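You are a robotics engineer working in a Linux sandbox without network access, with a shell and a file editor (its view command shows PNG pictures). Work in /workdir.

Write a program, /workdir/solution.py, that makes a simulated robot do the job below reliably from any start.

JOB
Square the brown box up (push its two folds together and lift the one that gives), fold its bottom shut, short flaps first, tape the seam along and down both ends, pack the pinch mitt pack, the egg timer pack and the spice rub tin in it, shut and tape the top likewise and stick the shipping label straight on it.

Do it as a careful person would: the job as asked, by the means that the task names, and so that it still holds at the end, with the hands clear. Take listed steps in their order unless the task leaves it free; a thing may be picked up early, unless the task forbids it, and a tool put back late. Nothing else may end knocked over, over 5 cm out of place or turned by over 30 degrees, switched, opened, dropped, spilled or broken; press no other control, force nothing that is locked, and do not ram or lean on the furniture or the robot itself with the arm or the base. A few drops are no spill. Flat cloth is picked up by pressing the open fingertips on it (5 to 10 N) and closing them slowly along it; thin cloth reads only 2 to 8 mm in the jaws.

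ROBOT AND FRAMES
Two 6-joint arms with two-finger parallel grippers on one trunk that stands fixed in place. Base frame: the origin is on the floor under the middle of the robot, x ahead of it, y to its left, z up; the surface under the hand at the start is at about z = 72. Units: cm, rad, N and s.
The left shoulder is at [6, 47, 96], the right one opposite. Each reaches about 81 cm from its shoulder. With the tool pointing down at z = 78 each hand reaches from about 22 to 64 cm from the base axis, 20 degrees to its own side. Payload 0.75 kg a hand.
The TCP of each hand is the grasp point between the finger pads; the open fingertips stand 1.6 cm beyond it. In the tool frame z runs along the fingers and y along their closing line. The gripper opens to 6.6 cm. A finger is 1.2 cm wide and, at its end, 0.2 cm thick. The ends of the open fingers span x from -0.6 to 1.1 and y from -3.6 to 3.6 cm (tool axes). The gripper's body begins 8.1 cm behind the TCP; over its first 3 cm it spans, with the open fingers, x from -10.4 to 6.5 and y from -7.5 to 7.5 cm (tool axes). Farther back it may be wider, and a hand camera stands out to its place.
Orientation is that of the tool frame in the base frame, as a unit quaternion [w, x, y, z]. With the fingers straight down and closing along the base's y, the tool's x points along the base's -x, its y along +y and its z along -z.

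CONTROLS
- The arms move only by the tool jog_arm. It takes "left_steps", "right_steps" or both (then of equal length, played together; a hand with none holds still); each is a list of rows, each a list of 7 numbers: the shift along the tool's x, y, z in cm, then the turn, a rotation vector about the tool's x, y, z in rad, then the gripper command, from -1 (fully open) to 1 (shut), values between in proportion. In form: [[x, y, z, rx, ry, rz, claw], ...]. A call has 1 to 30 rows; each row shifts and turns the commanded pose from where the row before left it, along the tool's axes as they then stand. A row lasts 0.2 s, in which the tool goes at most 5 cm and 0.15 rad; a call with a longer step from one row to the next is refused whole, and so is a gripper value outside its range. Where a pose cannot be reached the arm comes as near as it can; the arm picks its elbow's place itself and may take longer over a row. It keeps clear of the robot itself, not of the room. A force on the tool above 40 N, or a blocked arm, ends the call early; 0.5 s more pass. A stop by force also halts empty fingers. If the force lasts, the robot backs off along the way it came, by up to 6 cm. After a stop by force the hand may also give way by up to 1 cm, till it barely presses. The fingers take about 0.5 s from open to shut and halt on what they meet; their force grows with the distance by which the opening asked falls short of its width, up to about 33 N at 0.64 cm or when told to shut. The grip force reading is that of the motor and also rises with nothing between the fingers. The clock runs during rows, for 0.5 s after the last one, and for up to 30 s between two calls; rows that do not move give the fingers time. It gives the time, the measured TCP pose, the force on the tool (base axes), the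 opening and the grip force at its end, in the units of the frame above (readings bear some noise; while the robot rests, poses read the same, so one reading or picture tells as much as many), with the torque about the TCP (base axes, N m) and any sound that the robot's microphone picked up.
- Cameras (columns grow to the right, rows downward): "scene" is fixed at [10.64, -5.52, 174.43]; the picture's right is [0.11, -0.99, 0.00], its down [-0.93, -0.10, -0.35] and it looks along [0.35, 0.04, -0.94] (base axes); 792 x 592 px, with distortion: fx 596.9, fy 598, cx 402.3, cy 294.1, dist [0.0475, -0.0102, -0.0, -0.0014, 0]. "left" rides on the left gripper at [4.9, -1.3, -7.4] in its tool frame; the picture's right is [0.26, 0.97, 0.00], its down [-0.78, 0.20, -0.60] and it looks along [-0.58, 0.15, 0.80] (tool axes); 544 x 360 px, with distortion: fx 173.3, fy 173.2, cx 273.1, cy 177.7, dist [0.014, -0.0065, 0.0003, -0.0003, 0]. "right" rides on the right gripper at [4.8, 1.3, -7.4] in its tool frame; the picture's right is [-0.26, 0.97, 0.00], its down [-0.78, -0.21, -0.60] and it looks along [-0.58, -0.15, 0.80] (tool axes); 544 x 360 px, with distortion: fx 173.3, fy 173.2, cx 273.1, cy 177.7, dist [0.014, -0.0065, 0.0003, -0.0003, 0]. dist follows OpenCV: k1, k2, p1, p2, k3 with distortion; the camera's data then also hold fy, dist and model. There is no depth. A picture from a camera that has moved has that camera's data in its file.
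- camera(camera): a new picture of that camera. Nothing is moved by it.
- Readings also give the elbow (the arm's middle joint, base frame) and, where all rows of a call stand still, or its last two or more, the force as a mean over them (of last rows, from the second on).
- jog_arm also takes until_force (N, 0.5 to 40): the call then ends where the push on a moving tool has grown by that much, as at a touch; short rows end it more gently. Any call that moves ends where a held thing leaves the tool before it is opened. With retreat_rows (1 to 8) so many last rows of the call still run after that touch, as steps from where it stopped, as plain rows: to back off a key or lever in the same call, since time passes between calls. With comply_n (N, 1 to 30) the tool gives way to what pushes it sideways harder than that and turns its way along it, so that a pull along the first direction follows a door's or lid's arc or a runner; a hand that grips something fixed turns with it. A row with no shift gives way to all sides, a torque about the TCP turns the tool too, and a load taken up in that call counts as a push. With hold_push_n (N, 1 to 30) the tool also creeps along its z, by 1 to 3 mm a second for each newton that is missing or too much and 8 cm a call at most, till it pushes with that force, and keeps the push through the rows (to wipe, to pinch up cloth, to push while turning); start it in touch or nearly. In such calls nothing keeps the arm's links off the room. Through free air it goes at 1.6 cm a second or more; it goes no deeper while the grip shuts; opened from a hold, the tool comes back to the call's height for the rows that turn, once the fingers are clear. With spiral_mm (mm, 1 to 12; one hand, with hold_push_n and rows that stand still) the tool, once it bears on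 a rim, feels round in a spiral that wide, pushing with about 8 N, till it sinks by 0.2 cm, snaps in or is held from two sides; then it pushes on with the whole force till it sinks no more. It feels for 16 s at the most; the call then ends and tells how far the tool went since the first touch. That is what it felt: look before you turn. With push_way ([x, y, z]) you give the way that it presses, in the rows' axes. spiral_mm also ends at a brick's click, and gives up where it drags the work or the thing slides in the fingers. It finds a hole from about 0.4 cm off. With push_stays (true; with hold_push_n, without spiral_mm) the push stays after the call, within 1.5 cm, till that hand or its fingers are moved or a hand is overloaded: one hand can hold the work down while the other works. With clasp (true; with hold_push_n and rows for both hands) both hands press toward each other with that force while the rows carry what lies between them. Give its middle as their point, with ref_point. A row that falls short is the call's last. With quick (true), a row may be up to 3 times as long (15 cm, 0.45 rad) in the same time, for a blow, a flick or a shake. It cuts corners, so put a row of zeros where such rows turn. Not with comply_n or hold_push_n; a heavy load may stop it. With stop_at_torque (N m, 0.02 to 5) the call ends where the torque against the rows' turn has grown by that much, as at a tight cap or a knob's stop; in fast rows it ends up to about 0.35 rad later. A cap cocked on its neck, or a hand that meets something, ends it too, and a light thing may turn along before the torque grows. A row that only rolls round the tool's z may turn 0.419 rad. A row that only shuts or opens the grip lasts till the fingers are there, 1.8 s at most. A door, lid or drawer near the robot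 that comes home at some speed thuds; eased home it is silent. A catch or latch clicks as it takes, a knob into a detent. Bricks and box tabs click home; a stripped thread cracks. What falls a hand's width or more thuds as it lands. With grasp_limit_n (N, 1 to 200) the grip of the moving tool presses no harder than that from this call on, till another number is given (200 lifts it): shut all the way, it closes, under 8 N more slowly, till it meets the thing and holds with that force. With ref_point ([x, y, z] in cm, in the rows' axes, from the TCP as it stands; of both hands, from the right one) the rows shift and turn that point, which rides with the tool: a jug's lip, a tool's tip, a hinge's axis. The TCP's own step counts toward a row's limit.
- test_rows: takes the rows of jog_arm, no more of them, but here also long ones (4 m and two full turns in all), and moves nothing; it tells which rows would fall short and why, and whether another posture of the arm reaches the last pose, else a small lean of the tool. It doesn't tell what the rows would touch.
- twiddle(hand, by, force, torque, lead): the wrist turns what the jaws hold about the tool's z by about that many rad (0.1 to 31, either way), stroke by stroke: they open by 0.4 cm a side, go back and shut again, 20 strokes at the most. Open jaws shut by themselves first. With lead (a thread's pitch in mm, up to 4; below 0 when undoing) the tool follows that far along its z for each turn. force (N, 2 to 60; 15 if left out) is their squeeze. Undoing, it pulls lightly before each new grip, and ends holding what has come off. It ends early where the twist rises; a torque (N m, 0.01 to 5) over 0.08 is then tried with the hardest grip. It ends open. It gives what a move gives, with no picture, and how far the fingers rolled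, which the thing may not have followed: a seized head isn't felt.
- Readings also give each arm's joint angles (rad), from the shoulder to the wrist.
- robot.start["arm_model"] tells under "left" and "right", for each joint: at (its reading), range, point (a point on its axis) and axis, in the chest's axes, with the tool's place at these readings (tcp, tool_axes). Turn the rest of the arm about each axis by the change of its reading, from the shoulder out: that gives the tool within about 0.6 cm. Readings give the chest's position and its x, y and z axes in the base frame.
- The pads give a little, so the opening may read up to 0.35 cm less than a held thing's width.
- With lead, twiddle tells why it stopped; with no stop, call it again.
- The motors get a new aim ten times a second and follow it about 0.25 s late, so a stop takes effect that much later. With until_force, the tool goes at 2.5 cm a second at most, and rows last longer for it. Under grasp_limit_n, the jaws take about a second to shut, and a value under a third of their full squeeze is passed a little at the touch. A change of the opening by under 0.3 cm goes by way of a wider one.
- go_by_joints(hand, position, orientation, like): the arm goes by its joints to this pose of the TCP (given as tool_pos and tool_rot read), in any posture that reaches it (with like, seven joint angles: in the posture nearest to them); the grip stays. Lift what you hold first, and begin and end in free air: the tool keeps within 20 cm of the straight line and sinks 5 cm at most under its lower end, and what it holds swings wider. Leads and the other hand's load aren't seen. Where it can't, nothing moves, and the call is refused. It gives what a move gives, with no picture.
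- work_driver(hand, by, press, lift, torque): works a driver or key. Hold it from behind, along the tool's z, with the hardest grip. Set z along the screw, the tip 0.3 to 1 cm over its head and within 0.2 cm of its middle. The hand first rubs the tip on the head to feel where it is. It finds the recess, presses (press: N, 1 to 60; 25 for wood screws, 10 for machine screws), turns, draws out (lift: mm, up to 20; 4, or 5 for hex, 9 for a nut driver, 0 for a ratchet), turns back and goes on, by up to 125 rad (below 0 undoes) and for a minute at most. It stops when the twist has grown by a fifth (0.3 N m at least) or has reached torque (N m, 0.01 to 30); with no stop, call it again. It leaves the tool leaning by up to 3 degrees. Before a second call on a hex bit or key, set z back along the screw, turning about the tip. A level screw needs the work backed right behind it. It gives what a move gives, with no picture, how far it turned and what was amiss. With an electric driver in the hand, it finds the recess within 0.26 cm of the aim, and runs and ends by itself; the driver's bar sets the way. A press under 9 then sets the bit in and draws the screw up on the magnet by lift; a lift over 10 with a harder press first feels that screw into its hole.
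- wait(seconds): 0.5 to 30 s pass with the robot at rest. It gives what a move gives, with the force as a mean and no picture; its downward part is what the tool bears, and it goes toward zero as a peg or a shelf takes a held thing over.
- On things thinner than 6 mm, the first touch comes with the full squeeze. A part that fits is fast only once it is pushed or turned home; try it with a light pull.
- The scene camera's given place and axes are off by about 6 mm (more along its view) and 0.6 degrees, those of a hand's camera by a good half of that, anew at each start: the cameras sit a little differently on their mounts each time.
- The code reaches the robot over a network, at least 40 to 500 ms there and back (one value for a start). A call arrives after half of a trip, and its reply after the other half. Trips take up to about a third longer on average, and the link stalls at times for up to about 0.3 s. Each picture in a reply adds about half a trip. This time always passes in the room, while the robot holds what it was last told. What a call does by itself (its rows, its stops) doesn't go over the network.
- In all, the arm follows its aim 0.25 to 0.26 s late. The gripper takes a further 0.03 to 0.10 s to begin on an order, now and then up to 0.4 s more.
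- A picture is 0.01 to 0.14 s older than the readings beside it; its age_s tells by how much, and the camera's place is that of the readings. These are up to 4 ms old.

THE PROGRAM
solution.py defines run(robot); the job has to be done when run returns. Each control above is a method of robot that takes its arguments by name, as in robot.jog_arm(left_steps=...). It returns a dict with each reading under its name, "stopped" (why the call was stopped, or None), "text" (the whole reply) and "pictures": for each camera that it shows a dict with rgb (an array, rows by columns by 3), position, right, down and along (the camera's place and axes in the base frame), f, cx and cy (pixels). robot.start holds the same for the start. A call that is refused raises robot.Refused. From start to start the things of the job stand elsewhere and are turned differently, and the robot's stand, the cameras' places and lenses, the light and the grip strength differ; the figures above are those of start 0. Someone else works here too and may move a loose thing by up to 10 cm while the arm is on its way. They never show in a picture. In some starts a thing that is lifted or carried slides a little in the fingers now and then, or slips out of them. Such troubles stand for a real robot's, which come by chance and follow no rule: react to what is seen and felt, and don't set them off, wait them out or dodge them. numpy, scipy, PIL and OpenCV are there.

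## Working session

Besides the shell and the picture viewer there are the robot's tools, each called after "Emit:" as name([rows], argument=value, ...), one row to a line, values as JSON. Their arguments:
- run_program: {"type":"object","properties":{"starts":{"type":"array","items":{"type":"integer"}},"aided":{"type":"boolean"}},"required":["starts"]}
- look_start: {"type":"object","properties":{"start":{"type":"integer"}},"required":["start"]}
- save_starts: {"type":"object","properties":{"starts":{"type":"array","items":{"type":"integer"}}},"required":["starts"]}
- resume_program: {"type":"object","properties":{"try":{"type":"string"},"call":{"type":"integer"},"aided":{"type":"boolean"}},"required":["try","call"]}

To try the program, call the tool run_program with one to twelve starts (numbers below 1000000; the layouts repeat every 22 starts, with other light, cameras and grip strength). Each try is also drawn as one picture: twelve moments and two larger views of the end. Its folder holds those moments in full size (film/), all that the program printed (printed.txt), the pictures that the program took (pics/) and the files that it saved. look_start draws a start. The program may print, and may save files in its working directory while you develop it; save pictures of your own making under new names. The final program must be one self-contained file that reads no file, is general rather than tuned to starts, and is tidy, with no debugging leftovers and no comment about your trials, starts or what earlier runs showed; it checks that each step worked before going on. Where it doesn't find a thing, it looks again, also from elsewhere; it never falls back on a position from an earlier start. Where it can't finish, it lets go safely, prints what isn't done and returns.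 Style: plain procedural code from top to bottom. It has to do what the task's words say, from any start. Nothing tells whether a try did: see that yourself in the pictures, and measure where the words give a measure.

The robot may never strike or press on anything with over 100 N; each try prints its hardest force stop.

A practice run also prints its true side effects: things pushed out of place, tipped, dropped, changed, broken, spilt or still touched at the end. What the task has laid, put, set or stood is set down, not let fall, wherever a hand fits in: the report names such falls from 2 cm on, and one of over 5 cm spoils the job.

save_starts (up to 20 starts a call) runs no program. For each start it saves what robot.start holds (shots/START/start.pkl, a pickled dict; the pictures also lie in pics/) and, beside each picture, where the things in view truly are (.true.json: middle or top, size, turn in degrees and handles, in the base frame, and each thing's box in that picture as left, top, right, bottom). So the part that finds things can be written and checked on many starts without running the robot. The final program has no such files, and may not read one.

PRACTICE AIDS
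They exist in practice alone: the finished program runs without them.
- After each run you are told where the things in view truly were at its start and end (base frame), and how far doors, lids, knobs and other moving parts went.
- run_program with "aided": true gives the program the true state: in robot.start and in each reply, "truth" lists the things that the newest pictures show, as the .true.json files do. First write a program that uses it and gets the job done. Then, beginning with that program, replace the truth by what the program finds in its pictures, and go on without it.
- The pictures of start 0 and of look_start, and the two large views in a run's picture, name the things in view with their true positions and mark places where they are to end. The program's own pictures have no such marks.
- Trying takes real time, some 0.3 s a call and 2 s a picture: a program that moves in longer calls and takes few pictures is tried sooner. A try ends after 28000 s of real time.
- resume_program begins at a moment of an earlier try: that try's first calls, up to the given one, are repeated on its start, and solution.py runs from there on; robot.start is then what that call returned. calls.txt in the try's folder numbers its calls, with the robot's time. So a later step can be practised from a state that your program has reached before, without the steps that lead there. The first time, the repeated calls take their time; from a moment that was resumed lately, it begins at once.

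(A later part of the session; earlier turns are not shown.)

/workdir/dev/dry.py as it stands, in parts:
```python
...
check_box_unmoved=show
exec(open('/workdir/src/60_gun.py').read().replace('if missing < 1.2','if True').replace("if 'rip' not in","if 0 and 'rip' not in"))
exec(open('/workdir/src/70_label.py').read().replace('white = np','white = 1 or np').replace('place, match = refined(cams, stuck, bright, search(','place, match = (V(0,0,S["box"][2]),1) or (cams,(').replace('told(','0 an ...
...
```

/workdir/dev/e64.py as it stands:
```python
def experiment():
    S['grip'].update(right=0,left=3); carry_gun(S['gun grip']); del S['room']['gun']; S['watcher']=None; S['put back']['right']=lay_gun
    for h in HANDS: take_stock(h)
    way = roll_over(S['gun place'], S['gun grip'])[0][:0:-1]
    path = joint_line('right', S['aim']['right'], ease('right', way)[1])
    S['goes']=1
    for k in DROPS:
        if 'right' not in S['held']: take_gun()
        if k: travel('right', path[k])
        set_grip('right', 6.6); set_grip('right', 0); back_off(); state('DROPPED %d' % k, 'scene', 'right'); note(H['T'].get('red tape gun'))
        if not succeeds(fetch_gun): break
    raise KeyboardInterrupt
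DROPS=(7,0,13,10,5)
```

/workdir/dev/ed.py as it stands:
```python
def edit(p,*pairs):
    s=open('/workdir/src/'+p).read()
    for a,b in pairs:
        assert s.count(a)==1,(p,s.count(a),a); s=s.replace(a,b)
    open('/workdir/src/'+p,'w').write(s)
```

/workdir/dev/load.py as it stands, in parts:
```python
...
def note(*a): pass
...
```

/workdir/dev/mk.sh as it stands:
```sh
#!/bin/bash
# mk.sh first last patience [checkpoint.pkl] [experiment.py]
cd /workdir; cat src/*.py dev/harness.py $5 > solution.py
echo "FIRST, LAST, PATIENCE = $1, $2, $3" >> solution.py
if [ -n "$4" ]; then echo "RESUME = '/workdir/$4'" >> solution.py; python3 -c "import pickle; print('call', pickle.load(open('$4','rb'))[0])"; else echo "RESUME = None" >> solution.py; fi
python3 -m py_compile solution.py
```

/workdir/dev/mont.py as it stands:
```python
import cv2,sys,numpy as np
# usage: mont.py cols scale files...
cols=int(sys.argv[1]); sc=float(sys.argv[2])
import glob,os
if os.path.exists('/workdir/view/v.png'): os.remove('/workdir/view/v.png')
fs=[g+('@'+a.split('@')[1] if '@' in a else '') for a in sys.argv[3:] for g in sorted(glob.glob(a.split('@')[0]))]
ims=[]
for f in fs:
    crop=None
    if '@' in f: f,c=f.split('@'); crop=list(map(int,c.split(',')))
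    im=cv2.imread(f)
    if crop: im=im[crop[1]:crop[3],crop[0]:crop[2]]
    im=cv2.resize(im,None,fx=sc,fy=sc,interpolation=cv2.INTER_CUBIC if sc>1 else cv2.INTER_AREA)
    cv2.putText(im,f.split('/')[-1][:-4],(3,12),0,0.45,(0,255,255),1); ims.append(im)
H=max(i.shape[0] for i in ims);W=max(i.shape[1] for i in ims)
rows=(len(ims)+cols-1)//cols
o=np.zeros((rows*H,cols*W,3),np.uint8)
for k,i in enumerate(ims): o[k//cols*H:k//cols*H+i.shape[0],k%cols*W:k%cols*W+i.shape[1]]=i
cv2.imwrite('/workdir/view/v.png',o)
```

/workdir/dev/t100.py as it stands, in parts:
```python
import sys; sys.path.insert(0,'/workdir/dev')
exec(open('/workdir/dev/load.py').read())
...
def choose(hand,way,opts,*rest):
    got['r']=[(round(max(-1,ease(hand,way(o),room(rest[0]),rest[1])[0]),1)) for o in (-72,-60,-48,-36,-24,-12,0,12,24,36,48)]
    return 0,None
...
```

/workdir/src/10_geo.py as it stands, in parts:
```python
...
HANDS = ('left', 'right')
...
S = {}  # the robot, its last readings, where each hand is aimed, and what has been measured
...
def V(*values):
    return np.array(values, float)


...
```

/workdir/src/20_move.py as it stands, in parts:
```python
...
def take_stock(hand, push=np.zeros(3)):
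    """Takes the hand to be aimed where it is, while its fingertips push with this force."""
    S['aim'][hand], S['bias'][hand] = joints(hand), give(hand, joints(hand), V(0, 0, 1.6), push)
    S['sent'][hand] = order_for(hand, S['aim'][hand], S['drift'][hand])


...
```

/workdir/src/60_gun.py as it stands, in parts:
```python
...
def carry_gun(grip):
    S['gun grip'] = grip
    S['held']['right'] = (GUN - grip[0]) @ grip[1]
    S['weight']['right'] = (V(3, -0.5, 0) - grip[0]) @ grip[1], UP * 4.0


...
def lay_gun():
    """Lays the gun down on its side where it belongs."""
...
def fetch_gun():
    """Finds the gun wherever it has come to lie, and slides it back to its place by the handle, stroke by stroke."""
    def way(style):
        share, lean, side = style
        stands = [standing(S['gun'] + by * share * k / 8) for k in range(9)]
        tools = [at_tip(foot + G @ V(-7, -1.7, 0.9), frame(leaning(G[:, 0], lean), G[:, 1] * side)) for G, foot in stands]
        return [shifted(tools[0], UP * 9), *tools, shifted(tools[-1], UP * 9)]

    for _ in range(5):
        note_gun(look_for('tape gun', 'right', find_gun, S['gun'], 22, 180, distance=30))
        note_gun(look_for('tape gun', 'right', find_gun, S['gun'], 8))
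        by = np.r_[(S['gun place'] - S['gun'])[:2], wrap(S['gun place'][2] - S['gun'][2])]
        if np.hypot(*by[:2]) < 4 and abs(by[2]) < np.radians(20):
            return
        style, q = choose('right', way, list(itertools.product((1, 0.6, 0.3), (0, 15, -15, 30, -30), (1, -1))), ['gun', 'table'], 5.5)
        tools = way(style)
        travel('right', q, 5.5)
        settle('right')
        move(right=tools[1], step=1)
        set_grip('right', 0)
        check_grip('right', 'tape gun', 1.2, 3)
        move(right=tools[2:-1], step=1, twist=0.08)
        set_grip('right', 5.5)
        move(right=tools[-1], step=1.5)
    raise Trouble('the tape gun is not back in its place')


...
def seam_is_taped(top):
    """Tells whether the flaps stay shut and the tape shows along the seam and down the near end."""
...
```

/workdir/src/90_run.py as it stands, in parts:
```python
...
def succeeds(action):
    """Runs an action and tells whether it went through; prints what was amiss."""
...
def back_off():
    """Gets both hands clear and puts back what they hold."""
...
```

```bash
cd /workdir; cat runs/106_start349/log.txt | head -50 | cut -c1-230
```

```text
   choose right (np.float64(0.94), -12)
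   call 274 ['heard: thud']
# DROPPED 7 [283] t593 bbf:90 bw:90 fbf:90 ftf:1 lbf:90 ltf:0 lw:90 rbf:90 rw:90 | ([39.9, -17.9, 85.1], 4.0, 90)
{'name': 'red tape gun', 'centre': [50.2, -21.3, 74.9], 'size': [30.7, 12.5, 5.8], 'yaw': -161.0, 'tilt': 0, 'foot_top_z': [72.0, 77.8], 'handles': [[58.5, -16.6, 74.9]]}
   saw [285] gun [ 54.41 -32.6  -64.78]  ERR [  4.21 -11.3    6.22] [0.33 0.52] 
   saw [286] gun [  50.44  -21.89 -160.39]  ERR [ 0.24 -0.59  0.61] [0.63 0.65] 
   saw [288] gun [  50.3   -21.74 -159.89]  ERR [ 0.1  -0.44  1.11] [0.98 1.  ] 
   saw [290] gun [  50.18  -21.84 -160.32]  ERR [-0.02 -0.54  0.68] [0.98 0.99] 
   choose right (0, None)
TROUBLE 290 Trouble the right hand has no way to do the next step [('choose', 510)]
Traceback (most recent call last):
  File "solution.py", line 2659, in run
    if 'experiment' in globals(): experiment()
                                  ~~~~~~~~~~^^
  File "solution.py", line 2675, in experiment
    raise KeyboardInterrupt
KeyboardInterrupt

END call 290 t608 cpu 4
```

```bash
cd /workdir; python3 dev/mont.py 2 0.8 runs/106_start349/0286_scene.png runs/106_start349/0290_right.png
```

```text
(no output)
```

View /workdir/view/v.png

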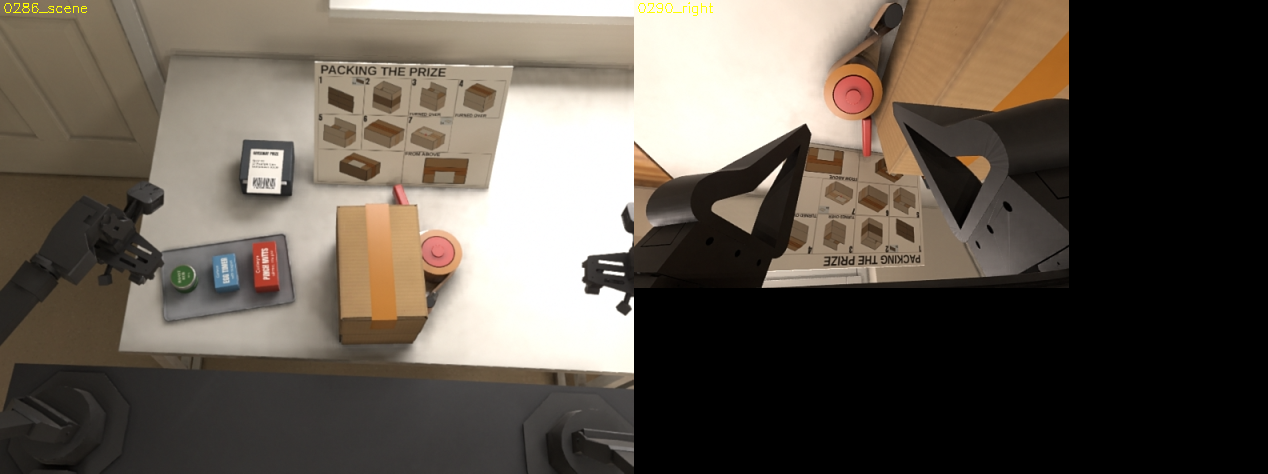

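```bash
cd /workdir; python3 - <<'E'
import sys; sys.path.insert(0,'/workdir/dev')
from ed import edit
edit('60_gun.py',("""        succeeds(fetch_gun)
        if seam_is_taped(top):
""","""        taped = seam_is_taped(top)
        succeeds(fetch_gun)
        if taped:
"""))
E
sed -i 's/^DROPS=.*/DROPS=(13,11,10,12)/' dev/e64.py; dev/mk.sh 7 7 2 runs/101_start349/cp_7.pkl dev/e64.py
```

```text
call 272
```

Emit:
resume_program(try="100_start349", call=238, aided=true)

```text
start 349: the program ran to its end; ended at 631 s after 27 calls; force stops 0; side effects: none; picture: runs/107_start349/film.png
truly, at the start (base frame, cm): brown box middle [41.3, -13.5, 72.2], turned -90.0 degrees; pinch mitt pack middle [43.0, 14.6, 74.4], turned 8.0 degrees; brown box inside top [36.8, -13.5, 80.3], turned -90.0 degrees; egg timer pack middle [41.2, 23.4, 74.2], turned 11.0 degrees; spice rub tin middle [39.4, 32.4, 74.4], turned 11.0 degrees; shipping label middle [64.7, 16.0, 79.5], turned -90.0 degrees; brown box left wall middle [41.3, -9.5, 72.8], turned to 2.0 degrees (shut 90.0, open 0.0); brown box left bottom flap middle [32.6, -9.5, 72.8], turned to 0.0 degrees (shut 90.0, open 0.0); brown box left top flap middle [50.0, -9.5, 72.8], turned to 0.0 degrees (shut 90.0, open 0.0); brown box front bottom flap middle [32.2, -13.5, 72.2], turned to 0.0 degrees (shut 90.0, open 0.0); brown box front top flap middle [50.4, -13.5, 72.2], turned to 0.0 degrees (shut 90.0, open 0.0); prize tray middle [41.2, 23.4, 72.4], turned 11.0 degrees; brown box back wall middle [41.3, -29.5, 73.1], turned to 178.0 degrees (shut 90.0, open 0.0); brown box back bottom flap middle [32.2, -29.5, 73.1], turned to 0.0 degrees (shut 90.0, open 0.0); brown box back top flap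 middle [50.4, -29.5, 73.1], turned to 0.0 degrees (shut 90.0, open 0.0); box leaflet middle [75.3, -16.0, 85.3], turned -90.0 degrees
truly, at the end (base frame, cm): brown box middle [40.4, -23.0, 85.1], turned 2.0 degrees; pinch mitt pack middle [43.0, 14.6, 74.4], turned 8.0 degrees; brown box inside top [40.2, -14.8, 89.6], turned 2.0 degrees; egg timer pack middle [41.2, 23.4, 74.2], turned 11.0 degrees; spice rub tin middle [39.4, 32.4, 74.4], turned 11.0 degrees; shipping label middle [64.7, 16.0, 79.5], turned -90.0 degrees; prize tray middle [41.2, 23.4, 72.4], turned 11.0 degrees
truly, parts that move: brown box left wall turns from 90 (shut) to 0 (open) degrees: 2 at the start, 2 to 89.9 on the way, 89.9 at the end; brown box left bottom flap turns from 90 (shut) to 0 (open) degrees: 0 at the start, 0 to 90 on the way, 90 at the end; brown box left top flap turns from 90 (shut) to 0 (open) degrees: 0 at the start, 0 to 0 on the way, 0 at the end; brown box front bottom flap turns from 90 (shut) to 0 (open) degrees: 0 at the start, 0 to 90.2 on the way, 90.2 at the end; brown box front top flap turns from 90 (shut) to 0 (open) degrees: 0 at the start, 0 to 1.4 on the way, 1.4 at the end; brown box back wall turns from 90 (shut) to 0 (open) degrees: 178 at the start, 90.1 to 178 on the way, 90.1 at the end; brown box back bottom flap turns from 90 (shut) to 0 (open) degrees: 0 at the start, 0 to 90.3 on the way, 90.3 at the end; brown box back top flap turns from 90 (shut) to 0 (open) degrees: 0 at the start, 0 to 1.2 on the way, 1.2 at the end
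Trouble: the tape gun is not to be seen
```

```bash
cd /workdir; cat runs/107_start349/log.txt | head -60 | cut -c1-170
```

```text
   choose right (np.float64(0.94), -12)
   call 274 ['heard: thud']
# DROPPED 13 [283] t595 bbf:90 btf:1 bw:90 fbf:90 ftf:1 lbf:90 ltf:0 lw:90 rbf:90 | ([40.4, -23.0, 85.1], 2.0, 90)
None
   saw [285] gun [ 65.14 -63.07 155.29]  ERR [  0.54  -0.17 -17.71] [0.49 0.33] 
   saw [286] gun [ 63.1  -64.67 165.51]  ERR [-1.5  -1.77 -7.49] [0.45 0.36] 
   saw [288] gun [ 63.86 -66.72 172.1 ]  ERR [-0.74 -3.82 -0.9 ] [0.49 0.42] 
   saw [289] gun [ 63.11 -64.68 165.44]  ERR [-1.49 -1.78 -7.56] [0.36 0.35] 
   saw [292] gun [ 64.92 -63.01 156.29]  ERR [  0.32  -0.11 -16.71] [0.4  0.38] 
   saw [293] gun [ 63.12 -64.69 165.47]  ERR [-1.48 -1.79 -7.53] [0.36 0.35] 
   saw [295] gun [ 65.07 -62.31 163.4 ]  ERR [ 0.47  0.59 -9.6 ] [0.05 0.14] 
   saw [296] gun [ 63.12 -64.69 165.5 ]  ERR False [0.36 0.35] 
   saw [298] gun [ 63.45 -63.05 157.  ]  ERR False [0.39 0.3 ] 
   saw [299] gun [ 63.11 -64.68 165.45]  ERR False [0.36 0.35] 
TROUBLE 299 Trouble the tape gun is not to be seen [('look_for', 1016)]
Traceback (most recent call last):
  File "solution.py", line 2660, in run
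    if 'experiment' in globals(): experiment()
                                  ~~~~~~~~~~^^
  File "solution.py", line 2676, in experiment
    raise KeyboardInterrupt
KeyboardInterrupt

END call 299 t629 cpu 15
```

```bash
cd /workdir; python3 dev/mont.py 2 0.8 runs/107_start349/0286_scene.png runs/107_start349/0288_right.png
```

```text
(no output)
```

View /workdir/view/v.png

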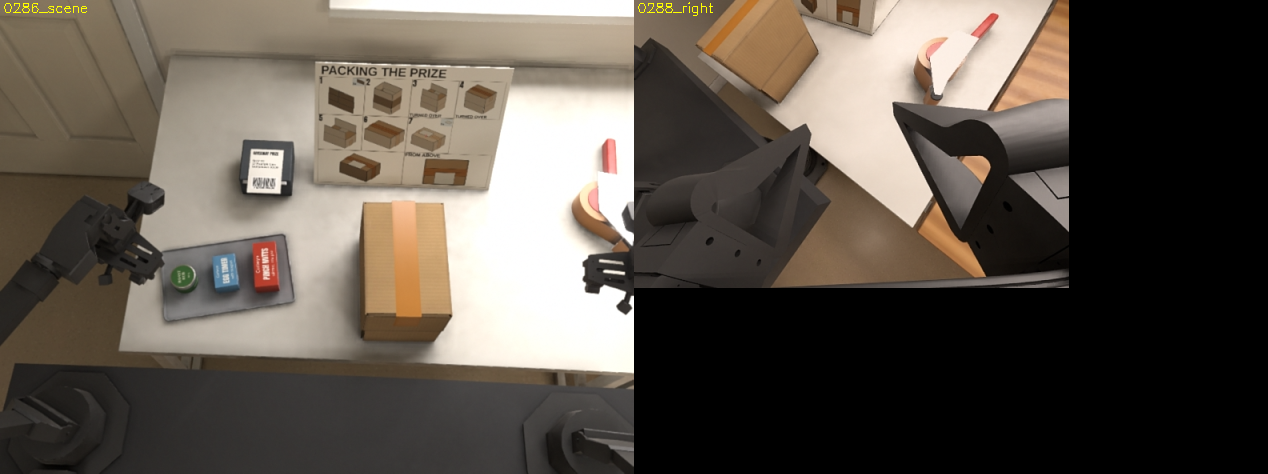

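```bash
cd /workdir; python3 - <<'E'
import sys; sys.path.insert(0,'/workdir/dev')
from ed import edit
edit('60_gun.py',("""        style, q = choose('right', way, list(itertools.product((1, 0.6, 0.3), (0, 15, -15, 30, -30), (1, -1))), ['gun', 'table'], 5.5)
""","""        styles = list(itertools.product((1, 0.6, 0.3), (0, 15, -15, 30, -30), (1, -1)))
        style, q = choose('right', way, styles, ['gun', 'table'], 5.5)
"""),("V(-7, -1.7, 0.9)","V(-7 + min(lean, 0) / 8, -1.7, 0.9)"))
E
cat > dev/e64.py <<'E'
def experiment():
    S['grip'].update(right=0,left=3); carry_gun(S['gun grip']); del S['room']['gun']; S['watcher']=None; S['put back']['right']=lay_gun
    for h in HANDS: take_stock(h)
    S['goes']=1; lay_gun(); home=S['gun place']
    for p in ((60,-50,145),(50,-52,-80),(55,-45,70)):
        for S['gun place'] in (V(p[0],p[1],np.radians(p[2])), home):
            note('GOAL', S['gun place'])
            if not succeeds(fetch_gun): back_off()
    raise KeyboardInterrupt
E
dev/mk.sh 7 7 2 runs/101_start349/cp_7.pkl dev/e64.py
```

```text
call 272
```

Emit:
resume_program(try="100_start349", call=238, aided=true)

```text
start 349: the program ran to its end; ended at 804 s after 117 calls; force stops 0; side effects: none; picture: runs/108_start349/film.png
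truly, at the start (base frame, cm): brown box middle [41.3, -13.5, 72.2], turned -90.0 degrees; pinch mitt pack middle [43.0, 14.6, 74.4], turned 8.0 degrees; brown box inside top [36.8, -13.5, 80.3], turned -90.0 degrees; egg timer pack middle [41.2, 23.4, 74.2], turned 11.0 degrees; spice rub tin middle [39.4, 32.4, 74.4], turned 11.0 degrees; shipping label middle [64.7, 16.0, 79.5], turned -90.0 degrees; brown box left wall middle [41.3, -9.5, 72.8], turned to 2.0 degrees (shut 90.0, open 0.0); brown box left bottom flap middle [32.6, -9.5, 72.8], turned to 0.0 degrees (shut 90.0, open 0.0); brown box left top flap middle [50.0, -9.5, 72.8], turned to 0.0 degrees (shut 90.0, open 0.0); brown box front bottom flap middle [32.2, -13.5, 72.2], turned to 0.0 degrees (shut 90.0, open 0.0); brown box front top flap middle [50.4, -13.5, 72.2], turned to 0.0 degrees (shut 90.0, open 0.0); prize tray middle [41.2, 23.4, 72.4], turned 11.0 degrees; brown box back wall middle [41.3, -29.5, 73.1], turned to 178.0 degrees (shut 90.0, open 0.0); brown box back bottom flap middle [32.2, -29.5, 73.1], turned to 0.0 degrees (shut 90.0, open 0.0); brown box back top flap middle [50.4, -29.5, 73.1], turned to 0.0 degrees (shut 90.0, open 0.0); box leaflet middle [75.3, -16.0, 85.3], turned -90.0 degrees
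truly, at the end (base frame, cm): brown box middle [40.4, -23.0, 85.1], turned 2.0 degrees; pinch mitt pack middle [43.0, 14.6, 74.4], turned 8.0 degrees; brown box inside top [40.2, -14.8, 89.6], turned 2.0 degrees; egg timer pack middle [41.2, 23.4, 74.2], turned 11.0 degrees; spice rub tin middle [39.4, 32.4, 74.4], turned 11.0 degrees; shipping label middle [64.7, 16.0, 79.5], turned -90.0 degrees; brown box back bottom flap middle [40.1, -10.7, 90.2], turned to 90.3 degrees (shut 90.0, open 0.0); brown box back wall middle [39.9, -6.6, 85.1], turned to 90.1 degrees (shut 90.0, open 0.0); brown box left bottom flap middle [32.1, -15.1, 89.8], turned to 90.0 degrees (shut 90.0, open 0.0); brown box right bottom flap middle [48.3, -14.6, 89.8], turned to 90.0 degrees (shut 90.0, open 0.0); brown box front bottom flap middle [40.3, -18.9, 90.2], turned to 90.2 degrees (shut 90.0, open 0.0); red tape gun middle [43.8, -49.7, 74.9], turned 0.0 degrees; brown box back top flap middle [39.9, -6.7, 76.0], turned to 1.2 degrees (shut 90.0, open 0.0); brown box left wall middle [28.0, -15.2, 85.1], turned to 89.9 degrees (shut 90.0, open 0.0); brown box left top flap middle [28.0, -15.2, 76.4], turned to 0.0 degrees (shut 90.0, open 0.0); brown box front top flap middle [40.4, -22.9, 76.0], turned to 1.4 degrees (shut 90.0, open 0.0)
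truly, parts that move: brown box left wall turns from 90 (shut) to 0 (open) degrees: 2 at the start, 2 to 89.9 on the way, 89.9 at the end; brown box left bottom flap turns from 90 (shut) to 0 (open) degrees: 0 at the start, 0 to 90 on the way, 90 at the end; brown box left top flap turns from 90 (shut) to 0 (open) degrees: 0 at the start, 0 to 0 on the way, 0 at the end; brown box front bottom flap turns from 90 (shut) to 0 (open) degrees: 0 at the start, 0 to 90.2 on the way, 90.2 at the end; brown box front top flap turns from 90 (shut) to 0 (open) degrees: 0 at the start, 0 to 1.4 on the way, 1.4 at the end; brown box back wall turns from 90 (shut) to 0 (open) degrees: 178 at the start, 90.1 to 178 on the way, 90.1 at the end; brown box back bottom flap turns from 90 (shut) to 0 (open) degrees: 0 at the start, 0 to 90.3 on the way, 90.3 at the end; brown box back top flap turns from 90 (shut) to 0 (open) degrees: 0 at the start, 0 to 1.2 on the way, 1.2 at the end
```

```bash
cd /workdir; cat runs/108_start349/log.txt | head -70 | cut -c1-130
```

```text
   choose right (np.float64(0.94), -12)
   gun down 0.2999999999999858
laid [276] r tip [ 35.51 -52.28  72.42] lag [-0.5  -0.03 -0.05] [ 0.  0. -0.] F [ 10.  -2. -12.] gap 1.34
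   saw [281] gun [ 43.21 -50.89  -1.3 ]  ERR [ 0.21 -0.39 -0.3 ] [0.77 0.86] 
GOAL [ 60.   -50.     2.53]
   saw [283] gun [ 43.13 -50.84  -0.61]  ERR [ 0.13 -0.34  0.39] [0.97 1.  ] 
   saw [285] gun [ 42.95 -50.83  -0.63]  ERR [-0.05 -0.33  0.37] [0.78 0.99] 
   choose right (np.float64(1.0), (0.6, 0, 1))
   saw [294] gun [ 53.37 -50.88  86.31]  ERR False [0.96 0.97] 
   saw [296] gun [ 53.27 -50.82  86.42]  ERR [-0.13 -0.42  0.42] [0.98 0.97] 
   choose right (np.float64(0.95), (0.6, -15, 1))
   saw [304] gun [ 57.06 -50.44 122.09]  ERR False [0.99 0.94] 
   saw [306] gun [ 57.04 -50.38 122.03]  ERR [-0.16 -0.48  1.03] [1. 1.] 
   choose right (np.float64(0.98), (0.3, -30, 1))
   saw [314] gun [ 58.11 -50.22 129.26]  ERR [-0.19 -0.52  0.26] [1. 1.] 
   saw [316] gun [ 58.13 -50.17 129.36]  ERR [-0.17 -0.47  0.36] [1. 1.] 
GOAL [ 43.48 -50.39  -0.  ]
   saw [318] gun [ 58.11 -50.23 129.36]  ERR [-0.19 -0.53  0.36] [1.   0.99] 
   saw [320] gun [ 58.13 -50.16 129.34]  ERR [-0.17 -0.46  0.34] [1.   0.98] 
   choose right (np.float64(0.95), (1, -30, 1))
   saw [329] gun [ 44.86 -50.68   0.03]  ERR [ 0.06 -0.28  1.03] [0.87 1.  ] 
   saw [331] gun [ 44.8  -50.65  -0.16]  ERR [ 0.   -0.25  0.84] [0.87 1.  ] 
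GOAL [ 50.  -52.   -1.4]
   saw [333] gun [ 44.94 -50.65   0.2 ]  ERR [ 0.14 -0.25  1.2 ] [0.93 1.  ] 
   saw [335] gun [ 44.79 -50.73   0.89]  ERR [-0.01 -0.33  1.89] [0.81 0.99] 
   choose right (np.float64(1.0), (1, 0, 1))
   saw [343] gun [ 50.42 -51.85 -79.86]  ERR [ 0.02 -0.45  0.14] [0.98 0.98] 
   saw [345] gun [ 50.44 -51.85 -79.86]  ERR [ 0.04 -0.45  0.14] [0.99 0.98] 
GOAL [ 43.48 -50.39  -0.  ]
   saw [347] gun [ 50.43 -51.86 -79.82]  ERR [ 0.03 -0.46  0.18] [0.99 0.98] 
   saw [349] gun [ 50.44 -51.85 -79.86]  ERR [ 0.04 -0.45  0.14] [0.96 0.98] 
   choose right (np.float64(1.0), (1, 0, 1))
   saw [357] gun [ 43.61 -50.47  -0.32]  ERR [-0.09 -0.27  0.68] [0.91 1.  ] 
   saw [359] gun [ 43.67 -50.4   -0.67]  ERR [-0.03 -0.2   0.33] [0.78 0.98] 
GOAL [ 55.   -45.     1.22]
   saw [361] gun [ 43.86 -50.47  -0.41]  ERR [ 0.16 -0.27  0.59] [0.91 1.  ] 
   saw [363] gun [ 43.66 -50.47   0.35]  ERR [-0.04 -0.27  1.35] [0.84 0.99] 
   choose right (np.float64(1.0), (1, 0, 1))
   saw [372] gun [ 55.21 -45.77  69.72]  ERR False [0.96 0.98] 
   saw [374] gun [ 55.17 -45.68  70.42]  ERR [-0.03 -0.38  0.42] [0.97 0.99] 
GOAL [ 43.48 -50.39  -0.  ]
   saw [376] gun [ 55.15 -45.66  70.43]  ERR [-0.05 -0.36  0.43] [0.98 0.99] 
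   saw [378] gun [ 55.19 -45.67  70.44]  ERR [-0.01 -0.37  0.44] [0.97 0.99] 
   choose right (np.float64(1.0), (1, 0, 1))
   saw [387] gun [ 43.81 -49.92   0.65]  ERR [ 0.01 -0.22  0.65] [0.95 1.  ] 
   saw [389] gun [ 43.8  -50.01   0.31]  ERR [ 0.   -0.31  0.31] [0.83 1.  ] 
Traceback (most recent call last):
  File "solution.py", line 2661, in run
    if 'experiment' in globals(): experiment()
                                  ~~~~~~~~~~^^
  File "solution.py", line 2674, in experiment
    raise KeyboardInterrupt
KeyboardInterrupt

END call 389 t804 cpu 13
```

```bash
cd /workdir && wc -l src/*.py && cat dev/mk.sh
```

```text
   154 src/10_geo.py
   250 src/20_move.py
   162 src/25_plan.py
   318 src/30_see.py
   185 src/35_things.py
    77 src/37_boxsee.py
    83 src/40_flat.py
    60 src/45_survey.py
   249 src/50_square.py
   301 src/55_box.py
   366 src/60_gun.py
   161 src/65_pack.py
   115 src/70_label.py
    83 src/90_run.py
  2564 total
#!/bin/bash
# mk.sh first last patience [checkpoint.pkl] [experiment.py]
cd /workdir; cat src/*.py dev/harness.py $5 > solution.py
echo "FIRST, LAST, PATIENCE = $1, $2, $3" >> solution.py
if [ -n "$4" ]; then echo "RESUME = '/workdir/$4'" >> solution.py; python3 -c "import pickle; print('call', pickle.load(open('$4','rb'))[0])"; else echo "RESUME = None" >> solution.py; fi
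python3 -m py_compile solution.py
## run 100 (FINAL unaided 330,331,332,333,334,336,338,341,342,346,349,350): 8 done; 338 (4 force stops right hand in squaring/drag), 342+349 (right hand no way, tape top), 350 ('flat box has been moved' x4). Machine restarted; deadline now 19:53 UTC
```

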